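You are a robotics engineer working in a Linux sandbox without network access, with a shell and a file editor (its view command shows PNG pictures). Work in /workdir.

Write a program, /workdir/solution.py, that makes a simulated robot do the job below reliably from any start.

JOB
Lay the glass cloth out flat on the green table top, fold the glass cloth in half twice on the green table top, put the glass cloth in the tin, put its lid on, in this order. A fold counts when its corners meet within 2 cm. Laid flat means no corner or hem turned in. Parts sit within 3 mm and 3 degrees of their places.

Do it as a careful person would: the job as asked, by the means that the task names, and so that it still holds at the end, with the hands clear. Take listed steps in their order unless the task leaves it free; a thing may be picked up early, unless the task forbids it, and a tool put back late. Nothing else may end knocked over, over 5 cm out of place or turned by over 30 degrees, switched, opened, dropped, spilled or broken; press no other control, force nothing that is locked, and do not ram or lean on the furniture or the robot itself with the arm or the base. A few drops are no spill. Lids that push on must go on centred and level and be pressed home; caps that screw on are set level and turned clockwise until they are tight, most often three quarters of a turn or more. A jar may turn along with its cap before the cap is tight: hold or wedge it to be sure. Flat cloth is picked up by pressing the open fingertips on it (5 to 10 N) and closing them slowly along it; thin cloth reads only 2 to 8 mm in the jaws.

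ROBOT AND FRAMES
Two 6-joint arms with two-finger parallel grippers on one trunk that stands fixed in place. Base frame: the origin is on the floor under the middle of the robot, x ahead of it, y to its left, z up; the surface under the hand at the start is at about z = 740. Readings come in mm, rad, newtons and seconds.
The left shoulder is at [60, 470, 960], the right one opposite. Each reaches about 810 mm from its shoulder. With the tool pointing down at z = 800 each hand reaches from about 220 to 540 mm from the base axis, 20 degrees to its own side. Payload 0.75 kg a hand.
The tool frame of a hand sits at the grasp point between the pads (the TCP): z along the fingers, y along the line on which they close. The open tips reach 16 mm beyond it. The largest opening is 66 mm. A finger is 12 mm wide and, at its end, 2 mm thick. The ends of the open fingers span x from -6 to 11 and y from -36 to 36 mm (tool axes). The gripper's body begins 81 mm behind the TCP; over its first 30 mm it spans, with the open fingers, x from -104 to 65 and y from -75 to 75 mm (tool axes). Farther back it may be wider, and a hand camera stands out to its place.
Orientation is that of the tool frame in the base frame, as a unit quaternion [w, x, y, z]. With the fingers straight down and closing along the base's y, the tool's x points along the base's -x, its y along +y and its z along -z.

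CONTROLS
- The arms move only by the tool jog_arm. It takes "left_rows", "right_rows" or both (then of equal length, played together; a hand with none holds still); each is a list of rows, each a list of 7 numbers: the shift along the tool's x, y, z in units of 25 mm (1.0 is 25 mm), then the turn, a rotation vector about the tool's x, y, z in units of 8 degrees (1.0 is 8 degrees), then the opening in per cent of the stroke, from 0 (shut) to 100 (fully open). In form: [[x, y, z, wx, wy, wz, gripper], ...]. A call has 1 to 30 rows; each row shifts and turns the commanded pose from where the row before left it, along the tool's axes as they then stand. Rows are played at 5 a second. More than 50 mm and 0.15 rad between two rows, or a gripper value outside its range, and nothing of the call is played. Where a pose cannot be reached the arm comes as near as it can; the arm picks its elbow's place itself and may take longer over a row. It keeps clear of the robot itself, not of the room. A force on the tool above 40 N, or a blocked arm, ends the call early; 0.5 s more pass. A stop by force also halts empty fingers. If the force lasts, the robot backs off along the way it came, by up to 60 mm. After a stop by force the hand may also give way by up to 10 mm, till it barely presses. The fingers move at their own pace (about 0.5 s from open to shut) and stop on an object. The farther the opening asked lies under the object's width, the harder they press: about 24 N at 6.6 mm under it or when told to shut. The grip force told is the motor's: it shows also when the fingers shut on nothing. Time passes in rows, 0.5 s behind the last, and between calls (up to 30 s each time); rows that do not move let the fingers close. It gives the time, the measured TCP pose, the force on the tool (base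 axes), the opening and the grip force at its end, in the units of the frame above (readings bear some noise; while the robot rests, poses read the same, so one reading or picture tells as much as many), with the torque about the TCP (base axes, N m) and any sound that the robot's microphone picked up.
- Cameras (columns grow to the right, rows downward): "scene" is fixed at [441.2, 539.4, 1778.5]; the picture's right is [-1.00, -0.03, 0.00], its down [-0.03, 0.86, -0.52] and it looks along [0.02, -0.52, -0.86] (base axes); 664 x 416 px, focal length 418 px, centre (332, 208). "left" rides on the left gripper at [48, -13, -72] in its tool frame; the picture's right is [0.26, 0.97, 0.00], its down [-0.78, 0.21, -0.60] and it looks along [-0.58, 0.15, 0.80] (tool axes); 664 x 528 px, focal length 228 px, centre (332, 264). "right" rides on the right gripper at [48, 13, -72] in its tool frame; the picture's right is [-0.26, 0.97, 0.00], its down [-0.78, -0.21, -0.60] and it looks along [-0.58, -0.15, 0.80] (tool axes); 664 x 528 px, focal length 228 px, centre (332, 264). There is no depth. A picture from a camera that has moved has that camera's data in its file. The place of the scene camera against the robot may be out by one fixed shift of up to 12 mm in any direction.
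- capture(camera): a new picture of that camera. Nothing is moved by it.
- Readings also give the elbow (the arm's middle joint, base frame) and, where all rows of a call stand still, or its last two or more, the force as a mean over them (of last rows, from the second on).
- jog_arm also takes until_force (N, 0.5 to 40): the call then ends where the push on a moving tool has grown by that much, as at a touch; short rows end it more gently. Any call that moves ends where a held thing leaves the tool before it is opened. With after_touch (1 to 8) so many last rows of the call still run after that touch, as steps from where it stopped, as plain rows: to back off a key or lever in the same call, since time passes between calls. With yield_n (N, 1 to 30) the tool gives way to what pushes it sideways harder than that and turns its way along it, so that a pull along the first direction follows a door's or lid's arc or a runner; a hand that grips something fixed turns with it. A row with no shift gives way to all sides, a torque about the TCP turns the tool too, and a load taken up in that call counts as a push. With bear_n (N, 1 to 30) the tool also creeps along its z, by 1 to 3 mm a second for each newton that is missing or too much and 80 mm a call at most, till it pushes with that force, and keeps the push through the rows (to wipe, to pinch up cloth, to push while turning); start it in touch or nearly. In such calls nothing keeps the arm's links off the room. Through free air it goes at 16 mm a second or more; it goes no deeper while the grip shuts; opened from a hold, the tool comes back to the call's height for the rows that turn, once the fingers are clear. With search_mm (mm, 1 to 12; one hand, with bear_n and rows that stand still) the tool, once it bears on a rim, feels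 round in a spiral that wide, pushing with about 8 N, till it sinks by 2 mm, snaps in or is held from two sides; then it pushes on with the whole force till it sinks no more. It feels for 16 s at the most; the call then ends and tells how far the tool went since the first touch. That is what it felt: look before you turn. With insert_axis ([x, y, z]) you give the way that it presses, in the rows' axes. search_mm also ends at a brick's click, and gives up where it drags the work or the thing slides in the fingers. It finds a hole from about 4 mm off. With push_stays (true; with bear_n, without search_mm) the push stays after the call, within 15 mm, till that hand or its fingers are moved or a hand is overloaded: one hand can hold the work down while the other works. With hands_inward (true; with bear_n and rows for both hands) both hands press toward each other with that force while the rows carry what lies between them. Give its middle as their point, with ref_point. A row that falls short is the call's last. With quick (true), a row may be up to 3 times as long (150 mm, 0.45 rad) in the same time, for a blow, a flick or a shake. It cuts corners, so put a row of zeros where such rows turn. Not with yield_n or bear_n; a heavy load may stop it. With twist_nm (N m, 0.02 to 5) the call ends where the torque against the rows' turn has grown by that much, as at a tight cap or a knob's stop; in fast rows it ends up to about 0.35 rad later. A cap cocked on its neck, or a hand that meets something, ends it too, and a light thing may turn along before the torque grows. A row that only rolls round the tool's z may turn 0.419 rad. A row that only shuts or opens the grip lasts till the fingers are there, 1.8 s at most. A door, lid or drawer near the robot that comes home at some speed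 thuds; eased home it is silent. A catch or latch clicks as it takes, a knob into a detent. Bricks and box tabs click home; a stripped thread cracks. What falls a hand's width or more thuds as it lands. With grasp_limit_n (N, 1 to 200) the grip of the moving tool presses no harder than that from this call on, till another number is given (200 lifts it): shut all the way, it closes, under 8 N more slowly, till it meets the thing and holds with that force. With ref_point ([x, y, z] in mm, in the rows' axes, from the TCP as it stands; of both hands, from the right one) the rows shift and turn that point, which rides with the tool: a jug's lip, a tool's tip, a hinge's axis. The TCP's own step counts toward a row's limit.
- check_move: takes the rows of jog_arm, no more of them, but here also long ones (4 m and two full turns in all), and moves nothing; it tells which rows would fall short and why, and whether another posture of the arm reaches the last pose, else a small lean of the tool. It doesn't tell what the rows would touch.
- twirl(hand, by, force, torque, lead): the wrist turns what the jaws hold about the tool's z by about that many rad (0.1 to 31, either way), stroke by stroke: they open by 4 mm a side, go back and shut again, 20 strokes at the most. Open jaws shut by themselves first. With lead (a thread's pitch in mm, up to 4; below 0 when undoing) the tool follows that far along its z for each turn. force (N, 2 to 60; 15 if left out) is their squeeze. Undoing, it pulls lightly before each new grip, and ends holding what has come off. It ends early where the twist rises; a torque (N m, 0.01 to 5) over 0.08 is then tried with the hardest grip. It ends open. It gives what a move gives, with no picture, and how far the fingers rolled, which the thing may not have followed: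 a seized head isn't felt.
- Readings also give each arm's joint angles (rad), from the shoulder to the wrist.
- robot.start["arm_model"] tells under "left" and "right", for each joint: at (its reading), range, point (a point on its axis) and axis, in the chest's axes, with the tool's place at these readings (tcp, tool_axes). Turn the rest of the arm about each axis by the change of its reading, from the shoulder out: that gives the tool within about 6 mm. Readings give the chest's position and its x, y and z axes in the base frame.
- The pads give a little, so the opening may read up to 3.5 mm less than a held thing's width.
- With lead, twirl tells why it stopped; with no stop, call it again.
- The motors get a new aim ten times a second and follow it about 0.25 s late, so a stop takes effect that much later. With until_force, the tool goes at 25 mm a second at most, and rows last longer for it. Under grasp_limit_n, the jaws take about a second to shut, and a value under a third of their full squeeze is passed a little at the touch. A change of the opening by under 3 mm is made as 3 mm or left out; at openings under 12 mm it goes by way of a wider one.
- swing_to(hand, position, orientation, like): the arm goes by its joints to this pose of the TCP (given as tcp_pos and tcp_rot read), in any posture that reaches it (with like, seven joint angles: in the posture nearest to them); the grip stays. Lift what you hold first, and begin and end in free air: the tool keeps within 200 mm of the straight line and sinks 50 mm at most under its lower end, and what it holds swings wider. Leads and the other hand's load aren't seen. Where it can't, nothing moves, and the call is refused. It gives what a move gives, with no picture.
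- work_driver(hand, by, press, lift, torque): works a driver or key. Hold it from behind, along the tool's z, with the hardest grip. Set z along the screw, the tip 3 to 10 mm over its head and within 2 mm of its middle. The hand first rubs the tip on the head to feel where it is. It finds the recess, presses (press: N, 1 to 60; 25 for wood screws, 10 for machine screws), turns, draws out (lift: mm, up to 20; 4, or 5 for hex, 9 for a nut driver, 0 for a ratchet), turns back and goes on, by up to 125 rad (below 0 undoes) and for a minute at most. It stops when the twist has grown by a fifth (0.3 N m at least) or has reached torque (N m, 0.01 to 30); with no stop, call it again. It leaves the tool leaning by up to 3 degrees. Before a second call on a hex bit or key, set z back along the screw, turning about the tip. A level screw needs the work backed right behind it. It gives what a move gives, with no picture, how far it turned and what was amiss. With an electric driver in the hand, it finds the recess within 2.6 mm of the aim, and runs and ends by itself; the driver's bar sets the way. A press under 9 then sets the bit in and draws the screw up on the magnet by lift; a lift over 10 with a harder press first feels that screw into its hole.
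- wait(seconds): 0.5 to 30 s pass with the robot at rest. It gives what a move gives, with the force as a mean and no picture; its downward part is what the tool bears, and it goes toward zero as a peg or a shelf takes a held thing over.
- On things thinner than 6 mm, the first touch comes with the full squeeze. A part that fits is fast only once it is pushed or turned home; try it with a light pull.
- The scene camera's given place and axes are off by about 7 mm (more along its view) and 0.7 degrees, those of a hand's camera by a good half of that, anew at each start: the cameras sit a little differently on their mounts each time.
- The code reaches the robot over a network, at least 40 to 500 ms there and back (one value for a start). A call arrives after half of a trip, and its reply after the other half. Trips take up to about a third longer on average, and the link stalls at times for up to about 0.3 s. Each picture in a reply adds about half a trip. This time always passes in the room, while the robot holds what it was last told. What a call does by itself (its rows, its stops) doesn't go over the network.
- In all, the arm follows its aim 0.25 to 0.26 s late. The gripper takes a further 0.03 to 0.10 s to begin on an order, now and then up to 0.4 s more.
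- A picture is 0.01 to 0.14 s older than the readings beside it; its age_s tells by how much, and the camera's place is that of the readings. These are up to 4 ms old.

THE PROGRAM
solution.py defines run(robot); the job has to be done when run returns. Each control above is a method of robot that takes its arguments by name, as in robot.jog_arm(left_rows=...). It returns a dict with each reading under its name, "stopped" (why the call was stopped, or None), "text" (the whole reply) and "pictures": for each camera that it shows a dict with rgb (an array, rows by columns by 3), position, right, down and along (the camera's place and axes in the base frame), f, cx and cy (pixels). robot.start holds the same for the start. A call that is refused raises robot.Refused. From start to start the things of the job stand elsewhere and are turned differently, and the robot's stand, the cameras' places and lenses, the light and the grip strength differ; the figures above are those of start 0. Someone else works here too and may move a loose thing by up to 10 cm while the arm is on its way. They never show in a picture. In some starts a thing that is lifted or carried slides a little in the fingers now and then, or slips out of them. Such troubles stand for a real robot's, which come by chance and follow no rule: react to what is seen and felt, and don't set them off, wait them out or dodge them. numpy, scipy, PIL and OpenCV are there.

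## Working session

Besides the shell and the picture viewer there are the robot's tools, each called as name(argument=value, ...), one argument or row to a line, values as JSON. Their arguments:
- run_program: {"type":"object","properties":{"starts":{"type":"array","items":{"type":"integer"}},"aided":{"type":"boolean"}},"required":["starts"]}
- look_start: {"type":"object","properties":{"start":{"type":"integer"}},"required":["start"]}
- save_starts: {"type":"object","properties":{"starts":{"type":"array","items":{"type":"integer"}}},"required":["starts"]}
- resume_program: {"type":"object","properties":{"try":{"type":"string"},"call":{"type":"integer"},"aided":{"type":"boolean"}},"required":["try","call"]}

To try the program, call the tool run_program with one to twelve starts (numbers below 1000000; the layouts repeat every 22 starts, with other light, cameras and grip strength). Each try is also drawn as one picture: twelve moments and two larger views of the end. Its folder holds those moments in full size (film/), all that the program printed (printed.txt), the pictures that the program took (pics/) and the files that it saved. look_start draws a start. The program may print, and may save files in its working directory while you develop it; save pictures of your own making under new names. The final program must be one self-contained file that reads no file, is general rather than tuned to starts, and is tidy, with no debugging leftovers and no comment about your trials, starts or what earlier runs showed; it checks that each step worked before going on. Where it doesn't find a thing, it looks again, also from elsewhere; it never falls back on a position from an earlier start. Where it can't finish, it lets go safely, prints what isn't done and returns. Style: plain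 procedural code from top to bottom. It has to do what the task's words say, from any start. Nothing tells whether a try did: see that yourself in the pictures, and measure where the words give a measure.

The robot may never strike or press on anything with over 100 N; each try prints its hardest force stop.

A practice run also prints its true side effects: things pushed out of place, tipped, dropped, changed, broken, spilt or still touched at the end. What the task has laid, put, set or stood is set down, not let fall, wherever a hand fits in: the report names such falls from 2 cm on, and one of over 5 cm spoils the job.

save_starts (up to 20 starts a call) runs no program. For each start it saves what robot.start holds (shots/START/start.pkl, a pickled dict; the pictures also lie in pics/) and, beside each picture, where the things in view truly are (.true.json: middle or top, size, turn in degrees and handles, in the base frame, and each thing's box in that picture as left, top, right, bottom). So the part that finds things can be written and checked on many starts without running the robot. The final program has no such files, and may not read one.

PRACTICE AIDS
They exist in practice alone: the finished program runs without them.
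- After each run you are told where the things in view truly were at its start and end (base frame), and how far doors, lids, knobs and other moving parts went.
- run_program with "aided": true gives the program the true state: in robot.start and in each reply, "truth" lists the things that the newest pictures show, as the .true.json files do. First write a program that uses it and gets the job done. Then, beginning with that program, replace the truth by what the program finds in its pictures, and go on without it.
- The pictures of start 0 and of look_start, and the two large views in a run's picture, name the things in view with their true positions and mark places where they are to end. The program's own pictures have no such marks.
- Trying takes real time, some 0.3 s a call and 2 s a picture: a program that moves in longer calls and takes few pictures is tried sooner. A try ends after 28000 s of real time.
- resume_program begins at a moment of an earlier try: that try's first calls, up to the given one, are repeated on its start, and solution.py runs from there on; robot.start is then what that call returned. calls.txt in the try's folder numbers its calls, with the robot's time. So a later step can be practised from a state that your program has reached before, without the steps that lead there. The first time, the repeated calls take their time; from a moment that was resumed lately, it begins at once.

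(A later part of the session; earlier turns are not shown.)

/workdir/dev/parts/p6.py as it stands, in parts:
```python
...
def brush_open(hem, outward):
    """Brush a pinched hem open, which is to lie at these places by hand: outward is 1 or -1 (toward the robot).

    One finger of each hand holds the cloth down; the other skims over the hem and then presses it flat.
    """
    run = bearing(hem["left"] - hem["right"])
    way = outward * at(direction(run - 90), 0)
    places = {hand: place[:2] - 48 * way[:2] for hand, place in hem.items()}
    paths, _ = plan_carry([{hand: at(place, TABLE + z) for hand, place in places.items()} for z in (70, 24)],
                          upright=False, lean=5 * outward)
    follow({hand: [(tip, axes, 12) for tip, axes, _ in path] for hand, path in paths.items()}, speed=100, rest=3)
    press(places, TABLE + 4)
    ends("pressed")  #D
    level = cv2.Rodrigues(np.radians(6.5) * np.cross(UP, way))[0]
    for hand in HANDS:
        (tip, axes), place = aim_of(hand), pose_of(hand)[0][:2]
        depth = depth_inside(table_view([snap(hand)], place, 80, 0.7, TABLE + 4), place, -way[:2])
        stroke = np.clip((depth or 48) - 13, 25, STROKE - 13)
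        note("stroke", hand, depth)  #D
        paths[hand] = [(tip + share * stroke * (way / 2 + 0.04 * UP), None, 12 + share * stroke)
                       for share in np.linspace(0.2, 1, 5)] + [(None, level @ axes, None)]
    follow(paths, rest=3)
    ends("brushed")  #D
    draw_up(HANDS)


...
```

```bash
cd /workdir; sed -i 's/stroke = np.clip((depth or 48) - 13/stroke = np.clip((depth or 48) - 15/' dev/parts/p6.py; ls -d runs/04[2-8]_start{5,16,12,14,15,17,18,19,20,21} 2>/dev/null; for r in 044_start5 044_start16 043_start5 043_start16; do echo "== $r"; grep -E "ROUND|lay |pull|TURN|SLIPPED|EMPTY|JUDGE| lifted |flat\?" runs/$r/log.txt | grep -v "ENDS lifted\|TRUE\|flat? False" | awk '{printf "%s | ", substr($0,1,100)}' | sed -e 's/area //g' -e 's/  */ /g' -e 's/| \([0-9.]* ROUND\)/\n\1/g' | cut -c1-230; echo; done; python3 - <<'E'
import glob,cv2,numpy as np
ims=[]
for r in ('044_start5','044_start16'):
    fs=sorted(glob.glob('runs/%s/d*_survey.png'%r))[:12]
    for f in fs:
        im=cv2.imread(f); cv2.putText(im,f.split('/')[1][4:]+' '+f.split('/')[2][:4],(4,44),0,.45,(0,0,255),1); ims.append(im[30:310,20:310])
    while len(ims)%6: ims.append(np.zeros_like(ims[0]))
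cv2.imwrite('view/a.png',np.vstack([np.hstack(ims[i:i+6]) for i in range(0,len(ims),6)]))
E
```

```text
runs/042_start18
runs/042_start5
runs/043_start16
runs/043_start5
runs/044_start16
runs/044_start5
== 044_start5
 30.8 ROUND 0 0 0.26 | 30.8 pull right [475.8 -12.1] [410.8 -124.7] | 48.5 lifted (2.50) 
59.4 ROUND 0 1 0.40 | 83.8 lifted (2.80 3.5) | 91.7 lay 700.0 268.0 
107.2 ROUND 0 2 1.00 | 107.2 flat? ([351.5 357.3 354.1 340.0] [31.7 14.3 8.9 31.8] [7.8 2.15 2.78 13.0]) | 107.2 flat? ([351.5 357.3 354.1 340.0] [31.7 14.3 8.9 31.8] [7.8 2.15 2.78 13.0]) | 128.1 lifted (2.30 2.10) | 133.5 lay 17
148.7 ROUND 0 3 1.03 | 148.7 flat? ([360.8 357.4 348.0 349.5] [11.4 14.5 3.5 35.0] [2.05 1.13 2.61 17.1]) | 148.7 flat? ([360.8 357.4 348.0 349.5] [11.4 14.5 3.5 35.0] [2.05 1.13 2.61 17.1]) | 166.6 lifted (1.60 1.40) | 175.1 lay 
194.8 ROUND 0 4 1.04 | 194.8 flat? ([357.3 355.1 357.7 352.8] [5.7 1.88 4.6 34.7] [2.19 2.35 8.5 1.48]) | 194.8 flat? ([357.3 355.1 357.7 352.8] [5.7 1.88 4.6 34.7] [2.19 2.35 8.5 1.48]) | 216.4 lifted (1.80 1.60) | 224.6 lay 171.
240.1 ROUND 0 5 0.95 | 240.1 flat? ([361.6 321.2 352.5 318.2] [26.6 5.9 7.7 7.3] [2.04 1.45 3.2 1.68]) | 240.1 flat? ([361.6 321.2 352.5 318.2] [26.6 5.9 7.7 7.3] [2.04 1.45 3.2 1.68]) | 240.1 TURN [468.9 48.7] -89.3 
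257.0 ROUND 0 6 0.75 | 278.7 lifted (2.30 1.80) | 288.7 lay 700.0 268.0 
304.4 ROUND 0 6 0.95 | 304.4 flat? ([330.8 349.8 320.5 350.1] [19.4 4.3 10.1 1.35] [2.84 1.12 2.48 5.5]) | 304.4 flat? ([330.8 349.8 320.5 350.1] [19.4 4.3 10.1 1.35] [2.84 1.12 2.48 5.5]) | 320.7 lifted (1.60 0.70) | 326.3 lay 17
341.8 ROUND 0 6 0.96 | 341.8 flat? ([331.3 352.6 326.3 351.1] [10.6 3.2 7.4 8.2] [2.86 1.10 2.61 1.92]) | 341.8 flat? ([331.3 352.6 326.3 351.1] [10.6 3.2 7.4 8.2] [2.86 1.10 2.61 1.92]) | 364.5 lifted (1.80 1.80) | 370.3 lay 700.
385.6 ROUND 0 6 1.05 | 385.6 flat? ([359.4 355.3 355.9 348.8] [6.7 18.2 8.4 7.7] [2.23 1.45 2.72 1.18]) | 385.6 flat? ([359.4 355.3 355.9 348.8] [6.7 18.2 8.4 7.7] [2.23 1.45 2.72 1.18]) | 406.2 lifted (7.6 2.10) | 413.3 lay 171.9
431.6 ROUND 0 6 0.22 | 431.6 pull right [310.0 20.0] [332.6 -108.0] | 455.9 lifted (2.30) 
464.5 ROUND 0 6 0.23 | 464.5 pull left [290.4 -41.3] [355.4 71.3] | 484.1 lifted (1.40) 
492.7 ROUND 0 6 0.22 | 519.9 lifted (3.2 1.60) | 536.1 lay 700.0 268.0 
557.3 ROUND 0 6 0.51 | 

== 044_start16
 74.3 ROUND 0 0 0.25 | 74.3 pull left [483.3 49.4] [582.9 -34.1] | 104.4 lifted (1.10) 
116.2 ROUND 0 1 0.26 | 116.2 pull left [462.3 71.0] [362.7 -12.6] | 146.1 lifted (1.80) 
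161.6 ROUND 0 2 0.34 | 192.8 lifted (2.00 2.00) | 205.0 lay 640.0 268.0 
223.7 ROUND 0 3 0.90 | 223.7 TURN [382.7 140.1] 88.5 
244.1 ROUND 0 4 0.65 | 244.1 TURN [411.5 172.2] 143.9 
266.7 ROUND 0 5 0.46 | 290.7 lifted (2.20 2.20) | 299.1 lay 660.0 268.0 
316.4 ROUND 0 6 1.01 | 316.4 flat? ([352.1 351.1 341.0 349.8] [14.7 2.91 8.2 12.0] [4.6 7.1 2.62 1.96]) | 316.4 flat? ([352.1 351.1 341.0 349.8] [14.7 2.91 8.2 12.0] [4.6 7.1 2.62 1.96]) | 316.4 TURN [430.6 156.9] 178.0 
340.7 ROUND 0 6 0.55 | 363.1 lifted (1.80 2.40) | 375.3 lay 660.0 268.0 
393.0 ROUND 0 6 0.93 | 393.0 flat? ([361.0 333.2 347.9 301.8] [1.57 17.0 0.41 8.6] [4.2 3.6 3.9 1.93]) | 393.0 flat? ([361.0 333.2 347.9 301.8] [1.57 17.0 0.41 8.6] [4.2 3.6 3.9 1.93]) | 423.4 lifted (1.80 2.20) | 436.2 lay 660.0 
456.4 ROUND 0 6 1.02 | 456.4 flat? ([355.5 340.7 350.5 356.1] [5.3 4.6 1.57 15.4] [6.7 1.33 3.7 1.74]) | 456.4 flat? ([355.5 340.7 350.5 356.1] [5.3 4.6 1.57 15.4] [6.7 1.33 3.7 1.74]) | 484.5 lifted (1.80 2.40) | 494.2 lay 173.6 
513.0 ROUND 0 6 0.88 | 513.0 TURN [481.8 119.5] -6.2 
532.2 ROUND 0 6 0.80 | 

== 043_start5
 31.9 ROUND 0 0 0.26 | 31.9 pull right [476.4 -12.0] [411.4 -124.6] | 52.0 lifted (3.0) 
63.5 ROUND 0 1 0.41 | 88.1 lifted (1.80 1.60) | 97.8 lay 700.0 268.0 
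114.1 ROUND 0 2 1.01 | 114.1 flat? ([351.0 364.9 355.8 326.6] [14.0 8.4 8.7 4.0] [8.9 2.39 2.51 2.41]) | 114.1 flat? ([351.0 364.9 355.8 326.6] [14.0 8.4 8.7 4.0] [8.9 2.39 2.51 2.41]) | 130.4 lifted (2.30 1.60) | 138.5 lay 171.9 
153.5 ROUND 0 3 1.06 | 153.5 flat? ([360.0 357.5 358.2 347.2] [8.4 2.62 0.54 4.3] [1.58 1.24 3.0 1.60]) | 176.2 lifted (0.70 2.30) 
193.8 ROUND 1 3 0.44 | 193.8 JUDGE 1 False 166.8 | 214.1 lifted (2.30 2.30) | 218.2 lay 680.0 268.0 
239.0 ROUND 0 4 0.59 | 259.9 lifted (1.60 2.80) | 264.7 lay 700.0 268.0 
279.7 ROUND 0 5 0.85 | 301.4 lifted (2.30 1.60) | 309.4 lay 171.9 610.0 
324.8 ROUND 0 6 1.05 | 324.8 flat? ([356.6 358.1 355.7 352.7] [8.3 2.90 4.5 2.61] [4.4 1.37 3.2 1.36]) | 347.6 lifted (2.30 2.30) 
363.1 ROUND 1 6 0.54 | 363.1 JUDGE 1 True 9.1 
383.8 ROUND 1 6 0.55 | 383.8 JUDGE 1 True 8.0 | 404.0 lifted (2.30 2.10) 
430.0 ROUND 2 6 0.28 | 430.0 JUDGE 2 False 241.9 | 450.9 lifted (1.80 3.9) | 457.4 lay 680.0 268.0 
477.5 ROUND 0 6 0.25 | 477.5 pull left [385.7 63.8] [363.2 191.8] | 498.7 lifted (1.60) 
511.5 ROUND 0 6 0.24 | 511.5 pull right [401.6 17.0] [379.1 -111.0] | 528.2 lifted (1.60) 
538.1 ROUND 0 6 0.26 | 

== 043_start16
 38.2 ROUND 0 0 0.25 | 38.2 pull left [485.1 49.3] [584.7 -34.2] | 65.0 lifted (0.00) | 65.0 EMPTY (left) | 81.8 lifted (0.00) | 81.8 EMPTY (left) | 104.7 lifted (3.7) 
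120.7 ROUND 0 1 0.32 | 151.3 lifted (1.80 3.3) | 162.2 lay 640.0 268.0 
185.9 ROUND 0 2 0.82 | 215.9 lifted (2.20 1.50) | 224.6 lay 660.0 268.0 
242.3 ROUND 0 3 1.03 | 242.3 flat? ([357.6 357.6 346.9 347.6] [6.3 3.8 12.5 1.38] [5.2 2.02 3.3 1.51]) | 242.3 flat? ([357.6 357.6 346.9 347.6] [6.3 3.8 12.5 1.38] [5.2 2.02 3.3 1.51]) | 242.3 TURN [435.6 171.3] 176.3 
270.3 ROUND 0 4 0.56 | 301.3 lifted (1.80 1.80) | 318.0 lay 660.0 268.0 
336.4 ROUND 0 5 1.03 | 336.4 flat? ([356.6 355.8 344.6 351.4] [3.0 2.91 11.1 3.8] [4.5 2.06 3.1 1.75]) | 366.4 lifted (2.20 2.20) 
385.3 ROUND 1 5 0.53 | 385.3 JUDGE 1 True 24.2 | 410.6 lifted (2.20 0.00) | 410.6 EMPTY (right) | 430.6 lifted (6.6) | 437.6 lay 640.0 268.0 
461.1 ROUND 0 6 0.51 | 489.2 lifted (2.20 3.3) | 506.7 lay 680.0 268.0 
530.2 ROUND 0 6 0.78 | 
```

View /workdir/view/a.png

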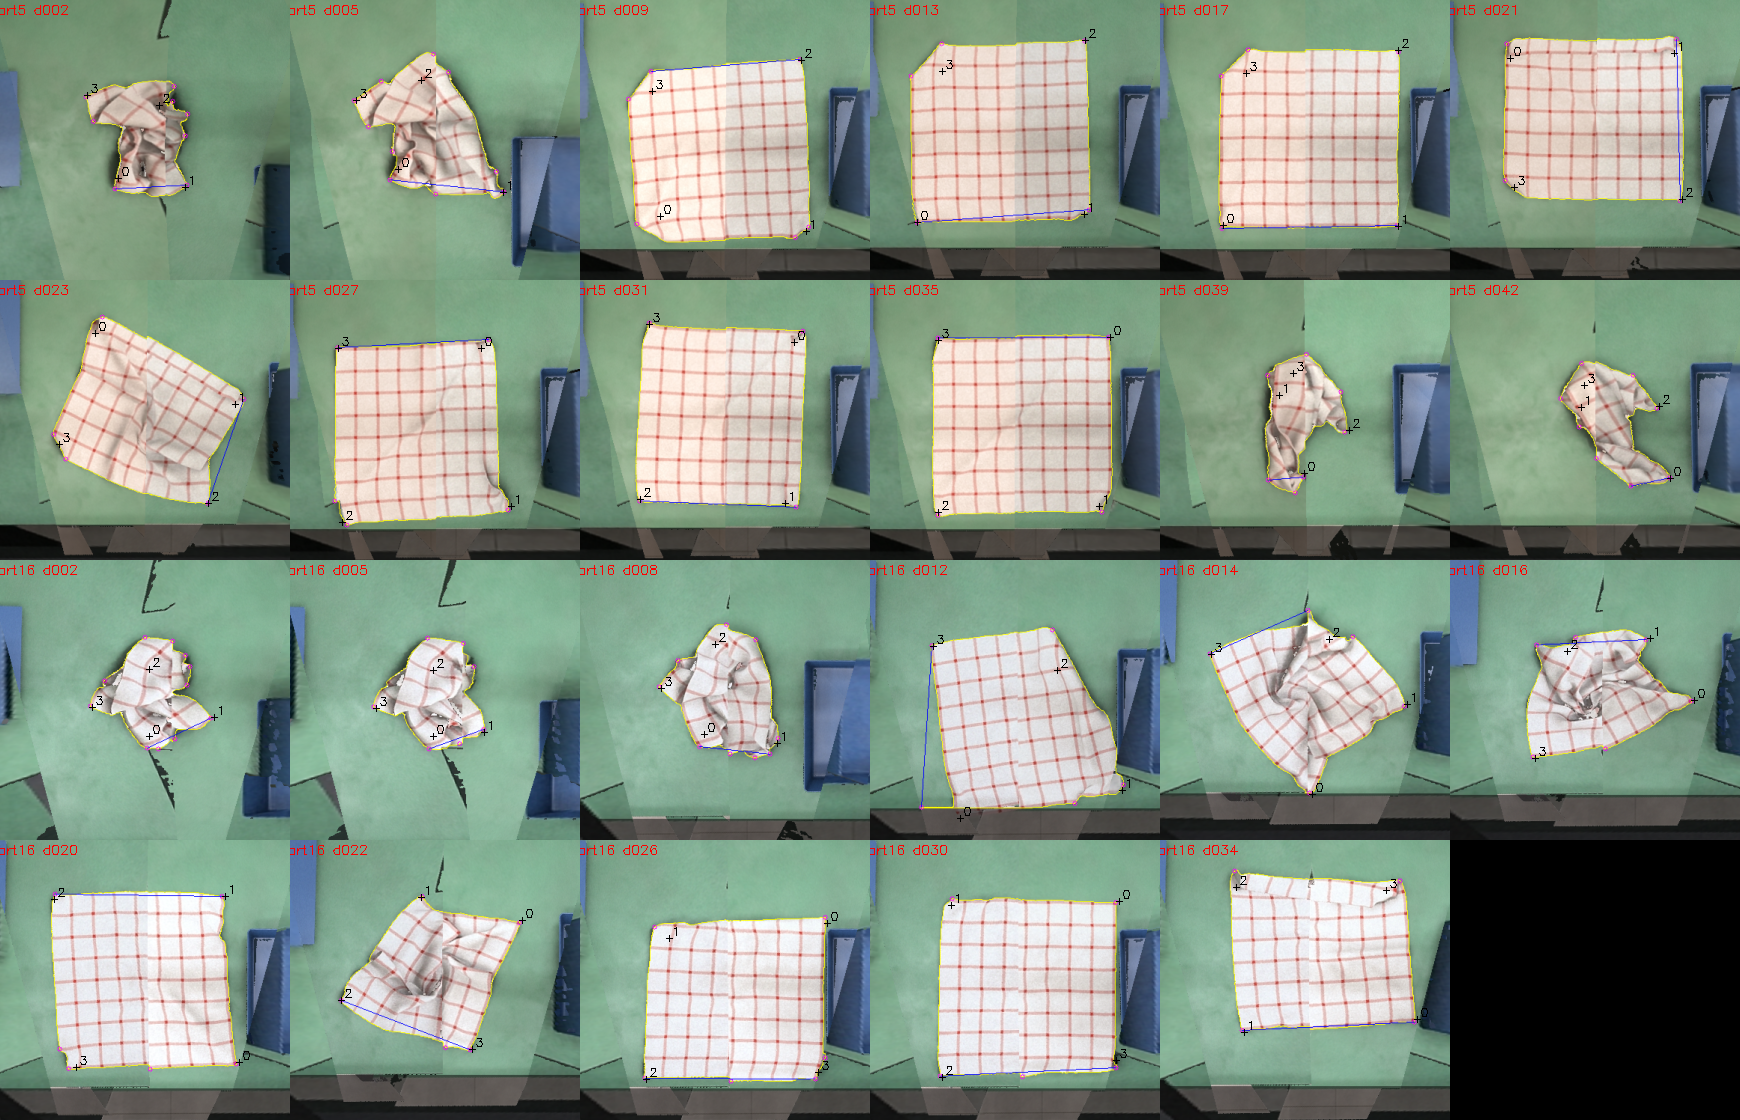

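```bash
cd /workdir; ls dev dev/parts; wc -l dev/parts/*; cat dev/build.sh; cat dev/parts/p1*
```

```text
dev:
build.sh
c1.py
c2.py
c3.py
c4.py
c5.py
c6.py
cp.py
curl.py
cz.py
dbg.py
dep.py
dl.py
e1.py
e2.py
e3.py
e4.py
ears.py
ed.py
f1.py
f2.py
fake.py
lg.sh
lib0.py
m.py
mv.py
off.py
parts
parts_v1
parts_v10
parts_v11
parts_v12
parts_v13
parts_v14
parts_v2
parts_v3
parts_v4
parts_v5
parts_v6
parts_v7
parts_v8
parts_v9
pat.py
pin.py
pp.py
rel.py
roll.py
rounds.py
seq.py
sol.py
summ.py
sv.py
t1.py
t10.py
t11.py
t12.py
t13.py
t2.py
t3.py
t4.py
t9.py
tc.py
v1.py
x1.py
x10.py
x11.py
x12.py
x13.py
x14.py
x15.py
x16.py
x17.py
x18.py
x19.py
x2.py
x20.py
x21.py
x22.py
x23.py
x24.py
x25.py
x26.py
x27.py
x3.py
x4.py
x5.py
x6.py
x7.py
x8.py
x9.py
xb.py
zq.py

dev/parts:
p1.py
p2.py
p3.py
p4.py
p5.py
p6.py
p7.py
p9.py
  408 dev/parts/p1.py
  243 dev/parts/p2.py
  132 dev/parts/p3.py
  168 dev/parts/p4.py
  623 dev/parts/p5.py
  228 dev/parts/p6.py
  190 dev/parts/p7.py
   86 dev/parts/p9.py
 2078 total
#!/bin/bash
# build.sh [final|extra.py]
cd /workdir
if [ "$1" = final ]; then cat dev/parts/p*.py | grep -v '#D$' > solution.py
else cat dev/parts/p*.py dev/dbg.py $1 > solution.py; fi
cp solution.py dev/sol.py; python3 -c "import ast;ast.parse(open('solution.py').read())"
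"""Lay the glass cloth flat, fold it twice, put it in the tin and put the lid on.

Lengths are in mm and angles in degrees; places are in the base frame. The pose
of a hand is the point between its fingertips together with the tool's axes.
"""
from itertools import product

import cv2
import numpy as np
from scipy.ndimage import gaussian_filter1d, map_coordinates
from scipy.optimize import least_squares
from scipy.spatial.transform import Rotation

HANDS = ("left", "right")
SIDE = {"left": 1.0, "right": -1.0}
OTHER = {"left": "right", "right": "left"}
UP = np.array([0.0, 0.0, 1.0])

# The arms and their grippers.
UPPER_ARM, FOREARM, WRIST_TO_TCP = 305.9, 300.0, 200.0
STROKE = 66.0
TIP = np.array([4.0, 0.0, 16.0])
GRIPPER_HULL = np.array([[x, s * y, z] for s in (1, -1) for x, y, z in (
    (56, 27, -64), (68, 27, -80), (20, 75, -81), (-20, 75, -81),
    (-104, 25, -81), (-132, 25, -105), (18, 54, -40), (-18, 54, -40))], float)
FINGER_HULL = np.array([[4, y, z] for y in (-16, 16) for z in (16, -24)], float)
GRIPPER_BALLS = np.array([
    (0, 0, -5, 20), (0, 22, -50, 20), (0, -22, -50, 20), (58, 0, -76, 32), (-50, 0, -118, 20),
    (-102, 0, -116, 33), (0, 0, -130, 38), (0, 0, -165, 40), (0, 0, -200, 45),
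    *((0, y, -95, 22) for y in (-60, -30, 0, 30, 60))], float)
BALL_RADII = np.r_[GRIPPER_BALLS[:, 3], np.full(5, 48.0)]
STAND_FRONT, STAND_TOP = 184.0, 865.0

# The things of the job.
TABLE = 740.0
CLOTH, STRIPE, STRIPE_PITCH, PLY = 346.0, 8.0, 43.7, 1.1
TIN_HALF, TIN_RIM = 112.7, 790.0
LID_HALF, LID_PLATE, KNOB_TOP, KNOB_WIDTH = 114.0, 751.0, 774.0, 24.0

state = {}


class Unfinished(Exception):
    """A step of the job cannot be done."""


# ---------------------------------------------------------------- geometry

def unit(v):
    return np.asarray(v, float) / (np.linalg.norm(v, axis=-1, keepdims=True) + 1e-9)


def dot(a, b):
    return (a * b).sum(axis=-1)


def distance(a, b):
    return np.linalg.norm(np.subtract(a, b), axis=-1)


def at(xy, z):
    return np.array([xy[0], xy[1], z], float)


def direction(angle):
    return np.array([np.cos(np.radians(angle)), np.sin(np.radians(angle))])


def bearing(v):
    return np.degrees(np.arctan2(v[1], v[0]))


def wrapped(angle, period=360.0):
    return (angle + period / 2) % period - period / 2


def about_z(angle):
    return Rotation.from_euler("z", angle, degrees=True).as_matrix()


def tool_axes(heading, tilt=0.0, roll=0.0):
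    """Fingers down, leaning by tilt toward heading and closing across it; roll leans them sideways."""
    angles = np.stack(np.broadcast_arrays(heading, roll, np.negative(tilt)), axis=-1)
    return Rotation.from_euler("ZXY", angles, degrees=True).as_matrix() @ np.diag([-1.0, 1.0, -1.0])


def heading_of(axes):
    return bearing(axes[:, 1]) - 90


def angle_between(axes, other):
    return np.degrees(np.arccos(np.clip(((axes * other).sum(axis=(-1, -2)) - 1) / 2, -1, 1)))


# ---------------------------------------------------------------- arm model

def azimuth(hand, place):
    return bearing(np.asarray(place)[:2] - state["shoulder"][hand][:2])


def joint_lines(hand, tcp, axes):
    """Axis and a point on it for each of the six joints, from the shoulder out."""
    shoulder, fingers = state["shoulder"][hand], axes[..., 2]
    wrist = tcp - WRIST_TO_TCP * fingers
    arm = wrist - shoulder
    out, span = unit(arm * [1, 1, 0]), np.linalg.norm(arm, axis=-1)
    cosine = (span ** 2 + UPPER_ARM ** 2 - FOREARM ** 2) / (2 * span * UPPER_ARM)
    rise = (np.arctan2(arm[..., 2], dot(arm, out)) + np.arccos(np.minimum(cosine, 1.0)))[..., None]
    elbow = shoulder + UPPER_ARM * (np.cos(rise) * out + np.sin(rise) * UP)
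    forearm, across = unit(wrist - elbow), np.cross(UP, out)
    return [(UP, shoulder), (across, shoulder), (across, elbow), (forearm, wrist),
            (unit(np.cross(forearm, fingers)), wrist), (fingers, wrist)]


def wrist_roll(hand, tip, axes):
    bend = joint_lines(hand, tip - axes @ TIP, axes)[4][0]
    return np.degrees(np.arctan2(dot(bend, axes[..., 0]), dot(bend, axes[..., 1])))


def within_reach(hand, tip, axes, margin=0.0):
    lines = joint_lines(hand, tip - axes @ TIP, axes)
    (_, shoulder), (across, _), (_, elbow), (forearm, wrist), (bend, _), (fingers, _) = lines
    return ((distance(wrist, shoulder) < 586 - margin) & (elbow[..., 2] > shoulder[2] + 60)
            & (dot(forearm, fingers) > -0.5) & (dot(forearm, fingers) < 0.975)
            & (dot(bend, across) > 0.25) & (np.abs(wrist_roll(hand, tip, axes)) < 150))


def misalignment(lines, offsets):
    """Rigid motion of the tool that results from offsets of the joint readings."""
    turn, shift = np.eye(3), np.zeros(3)
    for (axis, point), offset in list(zip(lines, offsets))[::-1]:
        step = cv2.Rodrigues(np.radians(offset) * axis)[0]
        turn, shift = step @ turn, step @ (shift - point) + point
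    return turn, shift


def read_pose(hand):
    w, x, y, z = state["readings"][hand + "_tcp_rot"]
    return (np.array(state["readings"][hand + "_tcp_pos"], float),
            Rotation.from_quat([x, y, z, w]).as_matrix())


def corrected(hand, tcp, axes):
    turn, shift = misalignment(joint_lines(hand, tcp, axes), state["offsets"][hand])
    return turn @ (tcp + axes @ TIP) + shift, turn @ axes


def pose_of(hand):
    """Where the fingertips truly are."""
    return corrected(hand, *read_pose(hand))


def aim_of(hand):
    """Where the fingertips were last sent."""
    return corrected(hand, *state["aim"][hand])


def as_read(hand, tip, axes):
    """The readings at which the fingertips truly have this pose."""
    tcp, read = tip - axes @ TIP, axes
    for _ in range(4):
        turn, shift = misalignment(joint_lines(hand, tcp, read), state["offsets"][hand])
        tcp, read = turn.T @ (tip - axes @ TIP - shift), turn.T @ axes
    return tcp, read


def turn_between(hand, start, end):
    """The turn from one pose to another (in tool axes) that does not pass the wrist's stop."""
    turn = Rotation.from_matrix(start[1].T @ end[1]).as_rotvec()
    (base, roll), (last_base, last_roll) = (
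        (azimuth(hand, tip), wrapped(heading_of(axes) - azimuth(hand, tip)))
        for tip, axes in (start[:2], end[:2]))
    swing = wrapped(last_base - base) + last_roll - roll
    if abs(swing) > 100 and swing * (start[1] @ turn)[2] < 0:
        turn -= 2 * np.pi * unit(turn)
    return turn


def on_gripper(tip, axes, points):
    """Where points given in the tool's frame are."""
    return tip + (points - TIP) @ np.swapaxes(axes, -1, -2)


def clear_of_things(tip, axes):
    """Whether the gripper stays off the table, the stand and the tin's walls."""
    body, fingers = on_gripper(tip, axes, GRIPPER_HULL), on_gripper(tip, axes, FINGER_HULL)
    blocked = (body[..., 2] < TABLE + 20) | (body[..., 0] < STAND_FRONT) & (body[..., 2] < STAND_TOP)
    blocked = blocked.any(axis=-1)
    for points, inside in ((body, 0), (fingers, TIN_HALF - 12)) if "tin" in state else ():
        off_centre = square_distance(points[..., :2], state["tin"])
        blocked |= ((off_centre > inside) & (off_centre < TIN_HALF + 12)
                    & (points[..., 2] < TIN_RIM + 10)).any(axis=-1)
    return ~blocked


def square_distance(points, place):
    """Half the side of the square about place (x, y, yaw) on which each point lies."""
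    return np.abs((points - place[:2]) @ about_z(place[2])[:2, :2]).max(axis=-1)


def least_tilt(hand, tip, heading, low=0, high=45, margin=0.0):
    """The most upright tilt with which the hand gets there, or None."""
    for tilt in range(low, high + 1, 3):
        axes = tool_axes(heading, tilt)
        if within_reach(hand, tip, axes, margin):
            return tilt if clear_of_things(tip, axes) else None
    return None


def arm_balls(hand, tip, axes):
    """The centres of balls with BALL_RADII that cover the gripper and the forearm."""
    (_, elbow), (_, wrist) = joint_lines(hand, tip - axes @ TIP, axes)[2:4]
    return np.concatenate([on_gripper(tip, axes, GRIPPER_BALLS[:, :3]),
                           np.linspace(wrist, elbow, 6, axis=-2)[..., 1:, :]], axis=-2)


def gap_between(one, other):
    """The free space between two arms given as balls; one may be a stack of them."""
    return (distance(one[..., None, :], other) - BALL_RADII[:, None] - BALL_RADII).min(axis=(-1, -2))


def postures(hand, tip, candidates, costs, margin=0.0):
    """Those of the candidate axes with which a hand can be at tip and their costs, cheapest first."""
    usable = within_reach(hand, tip, candidates, margin) & clear_of_things(tip, candidates)
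    order = np.flatnonzero(usable & np.isfinite(costs))
    order = order[np.argsort(costs[order])][:500]
    return candidates[order], costs[order]


def keep_apart(tips, ways):
    """The cheapest postures in which the hands don't touch, as (axes by hand, cost), or None."""
    if not all(len(costs) for _, costs in ways.values()):
        return None
    if len(ways) == 1:
        (hand, (candidates, costs)), = ways.items()
        return {hand: candidates[0]}, costs[0]
    (left, left_costs), (right, right_costs) = ways["left"], ways["right"]
    left_balls = arm_balls("left", tips["left"], left)
    best, least = None, np.inf
    for axes, cost, balls in zip(right, right_costs, arm_balls("right", tips["right"], right)):
        count = np.searchsorted(left_costs, least - cost)
        if count == 0:
            break
        gaps = gap_between(left_balls[:count], balls)
        totals = np.where(gaps > 20, cost + left_costs[:count] + 1.5 * np.maximum(40 - gaps, 0), np.inf)
        if totals.min() < least:
            best, least = {"left": left[np.argmin(totals)], "right": axes}, totals.min()
    return best and (best, least)


# ---------------------------------------------------------------- moving

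def grip_width(hand):
    return state["readings"][hand + "_grip_width"]


def follow(paths, speed=240.0, rest=0, **options):
    """Take hands through their waypoints (tip, axes, opening); None keeps a value.

    The hands' paths have equally many waypoints and are played together.
    Returns False if the motion was stopped early.
    """
    rows = {hand: [] for hand in paths}
    for waypoints in zip(*paths.values()):
        legs, count = {}, 1
        for hand, (tip, axes, opening) in zip(paths, waypoints):
            last_tip, last_axes = aim_of(hand)
            start = state["aim"][hand]
            goal = start if tip is None and axes is None else as_read(
                hand, last_tip if tip is None else np.asarray(tip, float), last_axes if axes is None else axes)
            shift = goal[0] - start[0]
            turn = turn_between(hand, start, goal)
            count = max(count, int(np.linalg.norm(shift) / (speed / 5)) + 1,
                        int(np.degrees(np.linalg.norm(turn)) / 8.4) + 1)
            legs[hand] = (start[1], shift, turn)
            state["aim"][hand] = goal
            if opening is not None:
                state["opening"][hand] = min(100.0, 100.0 * opening / STROKE)
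        for hand, (axes, shift, turn) in legs.items():
            for _ in range(count):
                row = [*(axes.T @ shift / count / 25), *(np.degrees(turn) / count / 8)]
                rows[hand].append([round(float(v), 5) for v in row + [state["opening"][hand]]])
                axes = axes @ cv2.Rodrigues(turn / count)[0]
    for hand in rows:
        rows[hand] += [[0.0] * 6 + [float(state["opening"][hand])]] * rest
    arrived = True
    for first in range(0, len(next(iter(rows.values()))), 30):
        batch = {hand + "_rows": rows[hand][first:first + 30] for hand in rows}
        reply = state["readings"] = state["robot"].jog_arm(**batch, **options)
        arrived = not reply["stopped"] and "out of reach" not in reply["text"]
        if not arrived:
            break
    if not arrived or any(distance(read_pose(hand)[0], state["aim"][hand][0]) > 45 for hand in paths):
        note("LOST", reply["stopped"], [(h, read_pose(h)[0], state["aim"][h][0]) for h in paths], [l for l in reply["text"].split("\n") if not l.startswith(("left_", "right_", "chest", "time", "truth"))][:3])  #D
        lose_aim(paths)
        arrived = False
    trace(paths)  #D
    return arrived


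def lose_aim(hands):
    """After a motion that ended early, all that is known of the hands' aims is where they are."""
    for hand in hands:
        state["aim"][hand] = read_pose(hand)
        state["adrift"].add(hand)


def regain_aim(hand):
    """Send a hand in free air to its aim outright, so that later steps start from a known pose."""
    tcp, axes = state["aim"][hand]
    try:
        state["readings"] = state["robot"].swing_to(
            hand=hand, position=tcp.tolist(), like=[*state["readings"][hand + "_joint angles"][:-1], 0.0],
            orientation=np.roll(Rotation.from_matrix(axes).as_quat(), 1).tolist())
        state["adrift"].discard(hand)
    except state["robot"].Refused as refusal:
        note("REFUSED", refusal)  #D
        lose_aim([hand])


def move(goals, speed=240.0, rest=0, **options):
    return follow({hand: [goal] for hand, goal in goals.items()}, speed, rest, **options)


def set_grip(hands, opening):
    """Open or shut the fingers; if a stop halts them on the way, they are told again."""
    return any(move({hand: (None, None, opening) for hand in hands}, rest=1) for _ in range(3))


def come_down(hand, tip, axes, tolerance):
    """Lower a hand onto a pose in free air, which friction and weight hold it off.

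    Each descent comes the same way and allows for what the last one missed by.
    """
    aim, aside = tip + 5 * UP, at(8 * direction(azimuth(hand, tip) + 90), 0)
    for _ in range(5):
        follow({hand: [(aim + aside + 30 * UP, axes, None), (aim + 14 * UP, None, None), (aim, None, None)]},
               speed=80, rest=2)
        miss = tip - pose_of(hand)[0]
        note("came down", miss)  #D
        if np.linalg.norm(miss * [1, 1, 0.5]) < tolerance:
            return
        aim = aim + np.clip(miss, -12, 12)


def parking(hand):
    """A pose back over the stand, out of the scene camera's view of the table."""
    return np.array([150.0, SIDE[hand] * 200, 930.0]), tool_axes(-SIDE[hand] * 70), STROKE


def drawn_in(hand, tip, axes):
    """The tip, or if the arm can't stretch so far, a point that much nearer the shoulder."""
    inward = at(unit(state["shoulder"][hand][:2] - tip[:2]), 0)
    return next((tip + step * inward for step in range(0, 90, 10)
                 if within_reach(hand, tip + step * inward, axes)), tip)


def route(hand, start, goal, height):
    """Waypoints from one pose to another by way of that height."""
    far = distance(goal[0][:2], start[0][:2]) > 60
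    rise, over = (drawn_in(hand, at(tip, max(tip[2], height)), axes) if far else tip
                  for tip, axes in (start[:2], goal[:2]))
    return [(rise, start[1], None), (over, *goal[1:]), goal]


def crowding(stages, height):
    """How badly the arms get in each other's way if they go to these goals in turn."""
    poses, total = {hand: aim_of(hand) for hand in HANDS}, 0.0
    for goals in stages:
        paths = {hand: route(hand, poses[hand], goals[hand], height) for hand in goals}
        for leg in range(3):
            ends = dict(poses, **{hand: paths[hand][leg][:2] for hand in goals})
            for share in np.linspace(0.125, 1, 8):
                balls = []
                for hand in HANDS:
                    (tip, axes), end = poses[hand], ends[hand][0]
                    turn = cv2.Rodrigues(share * turn_between(hand, poses[hand], ends[hand]))[0]
                    balls.append(arm_balls(hand, tip + share * (end - tip), axes @ turn))
                total += max(14 - gap_between(*balls), 0)
            poses = ends
    return total


def travel(goals, height=880.0):
    """Go to poses (tip, axes, opening), one hand after the other if they would meet."""
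    choices = [[goals]]
    for hand in goals:
        other = OTHER[hand]
        in_turn = [{hand: goals[hand]}] + ([{other: goals[other]}] if other in goals else [])
        choices += [in_turn, [{other: parking(other)}] + in_turn]
    if crowding(choices[0], height) > 0:
        choices.sort(key=lambda stages: crowding(stages, height) + 3 * len(stages))
        note("crowded", [(len(s), crowding(s, height)) for s in choices])  #D
    for stage in choices[0]:
        if not any(follow({hand: route(hand, aim_of(hand), goal, height + extra)
                           for hand, goal in stage.items()}) for extra in (0, 30)):
            for hand in stage:
                if aim_of(hand)[0][2] > TABLE + 130 and state["opening"][hand] > 0:
                    state["aim"][hand] = as_read(hand, *parking(hand)[:2])
                    regain_aim(hand)
            return False
        for hand in state["adrift"] & set(stage):
            regain_aim(hand)
    return True


def park(hands):
    return travel({hand: parking(hand) for hand in hands}, height=920.0)
```

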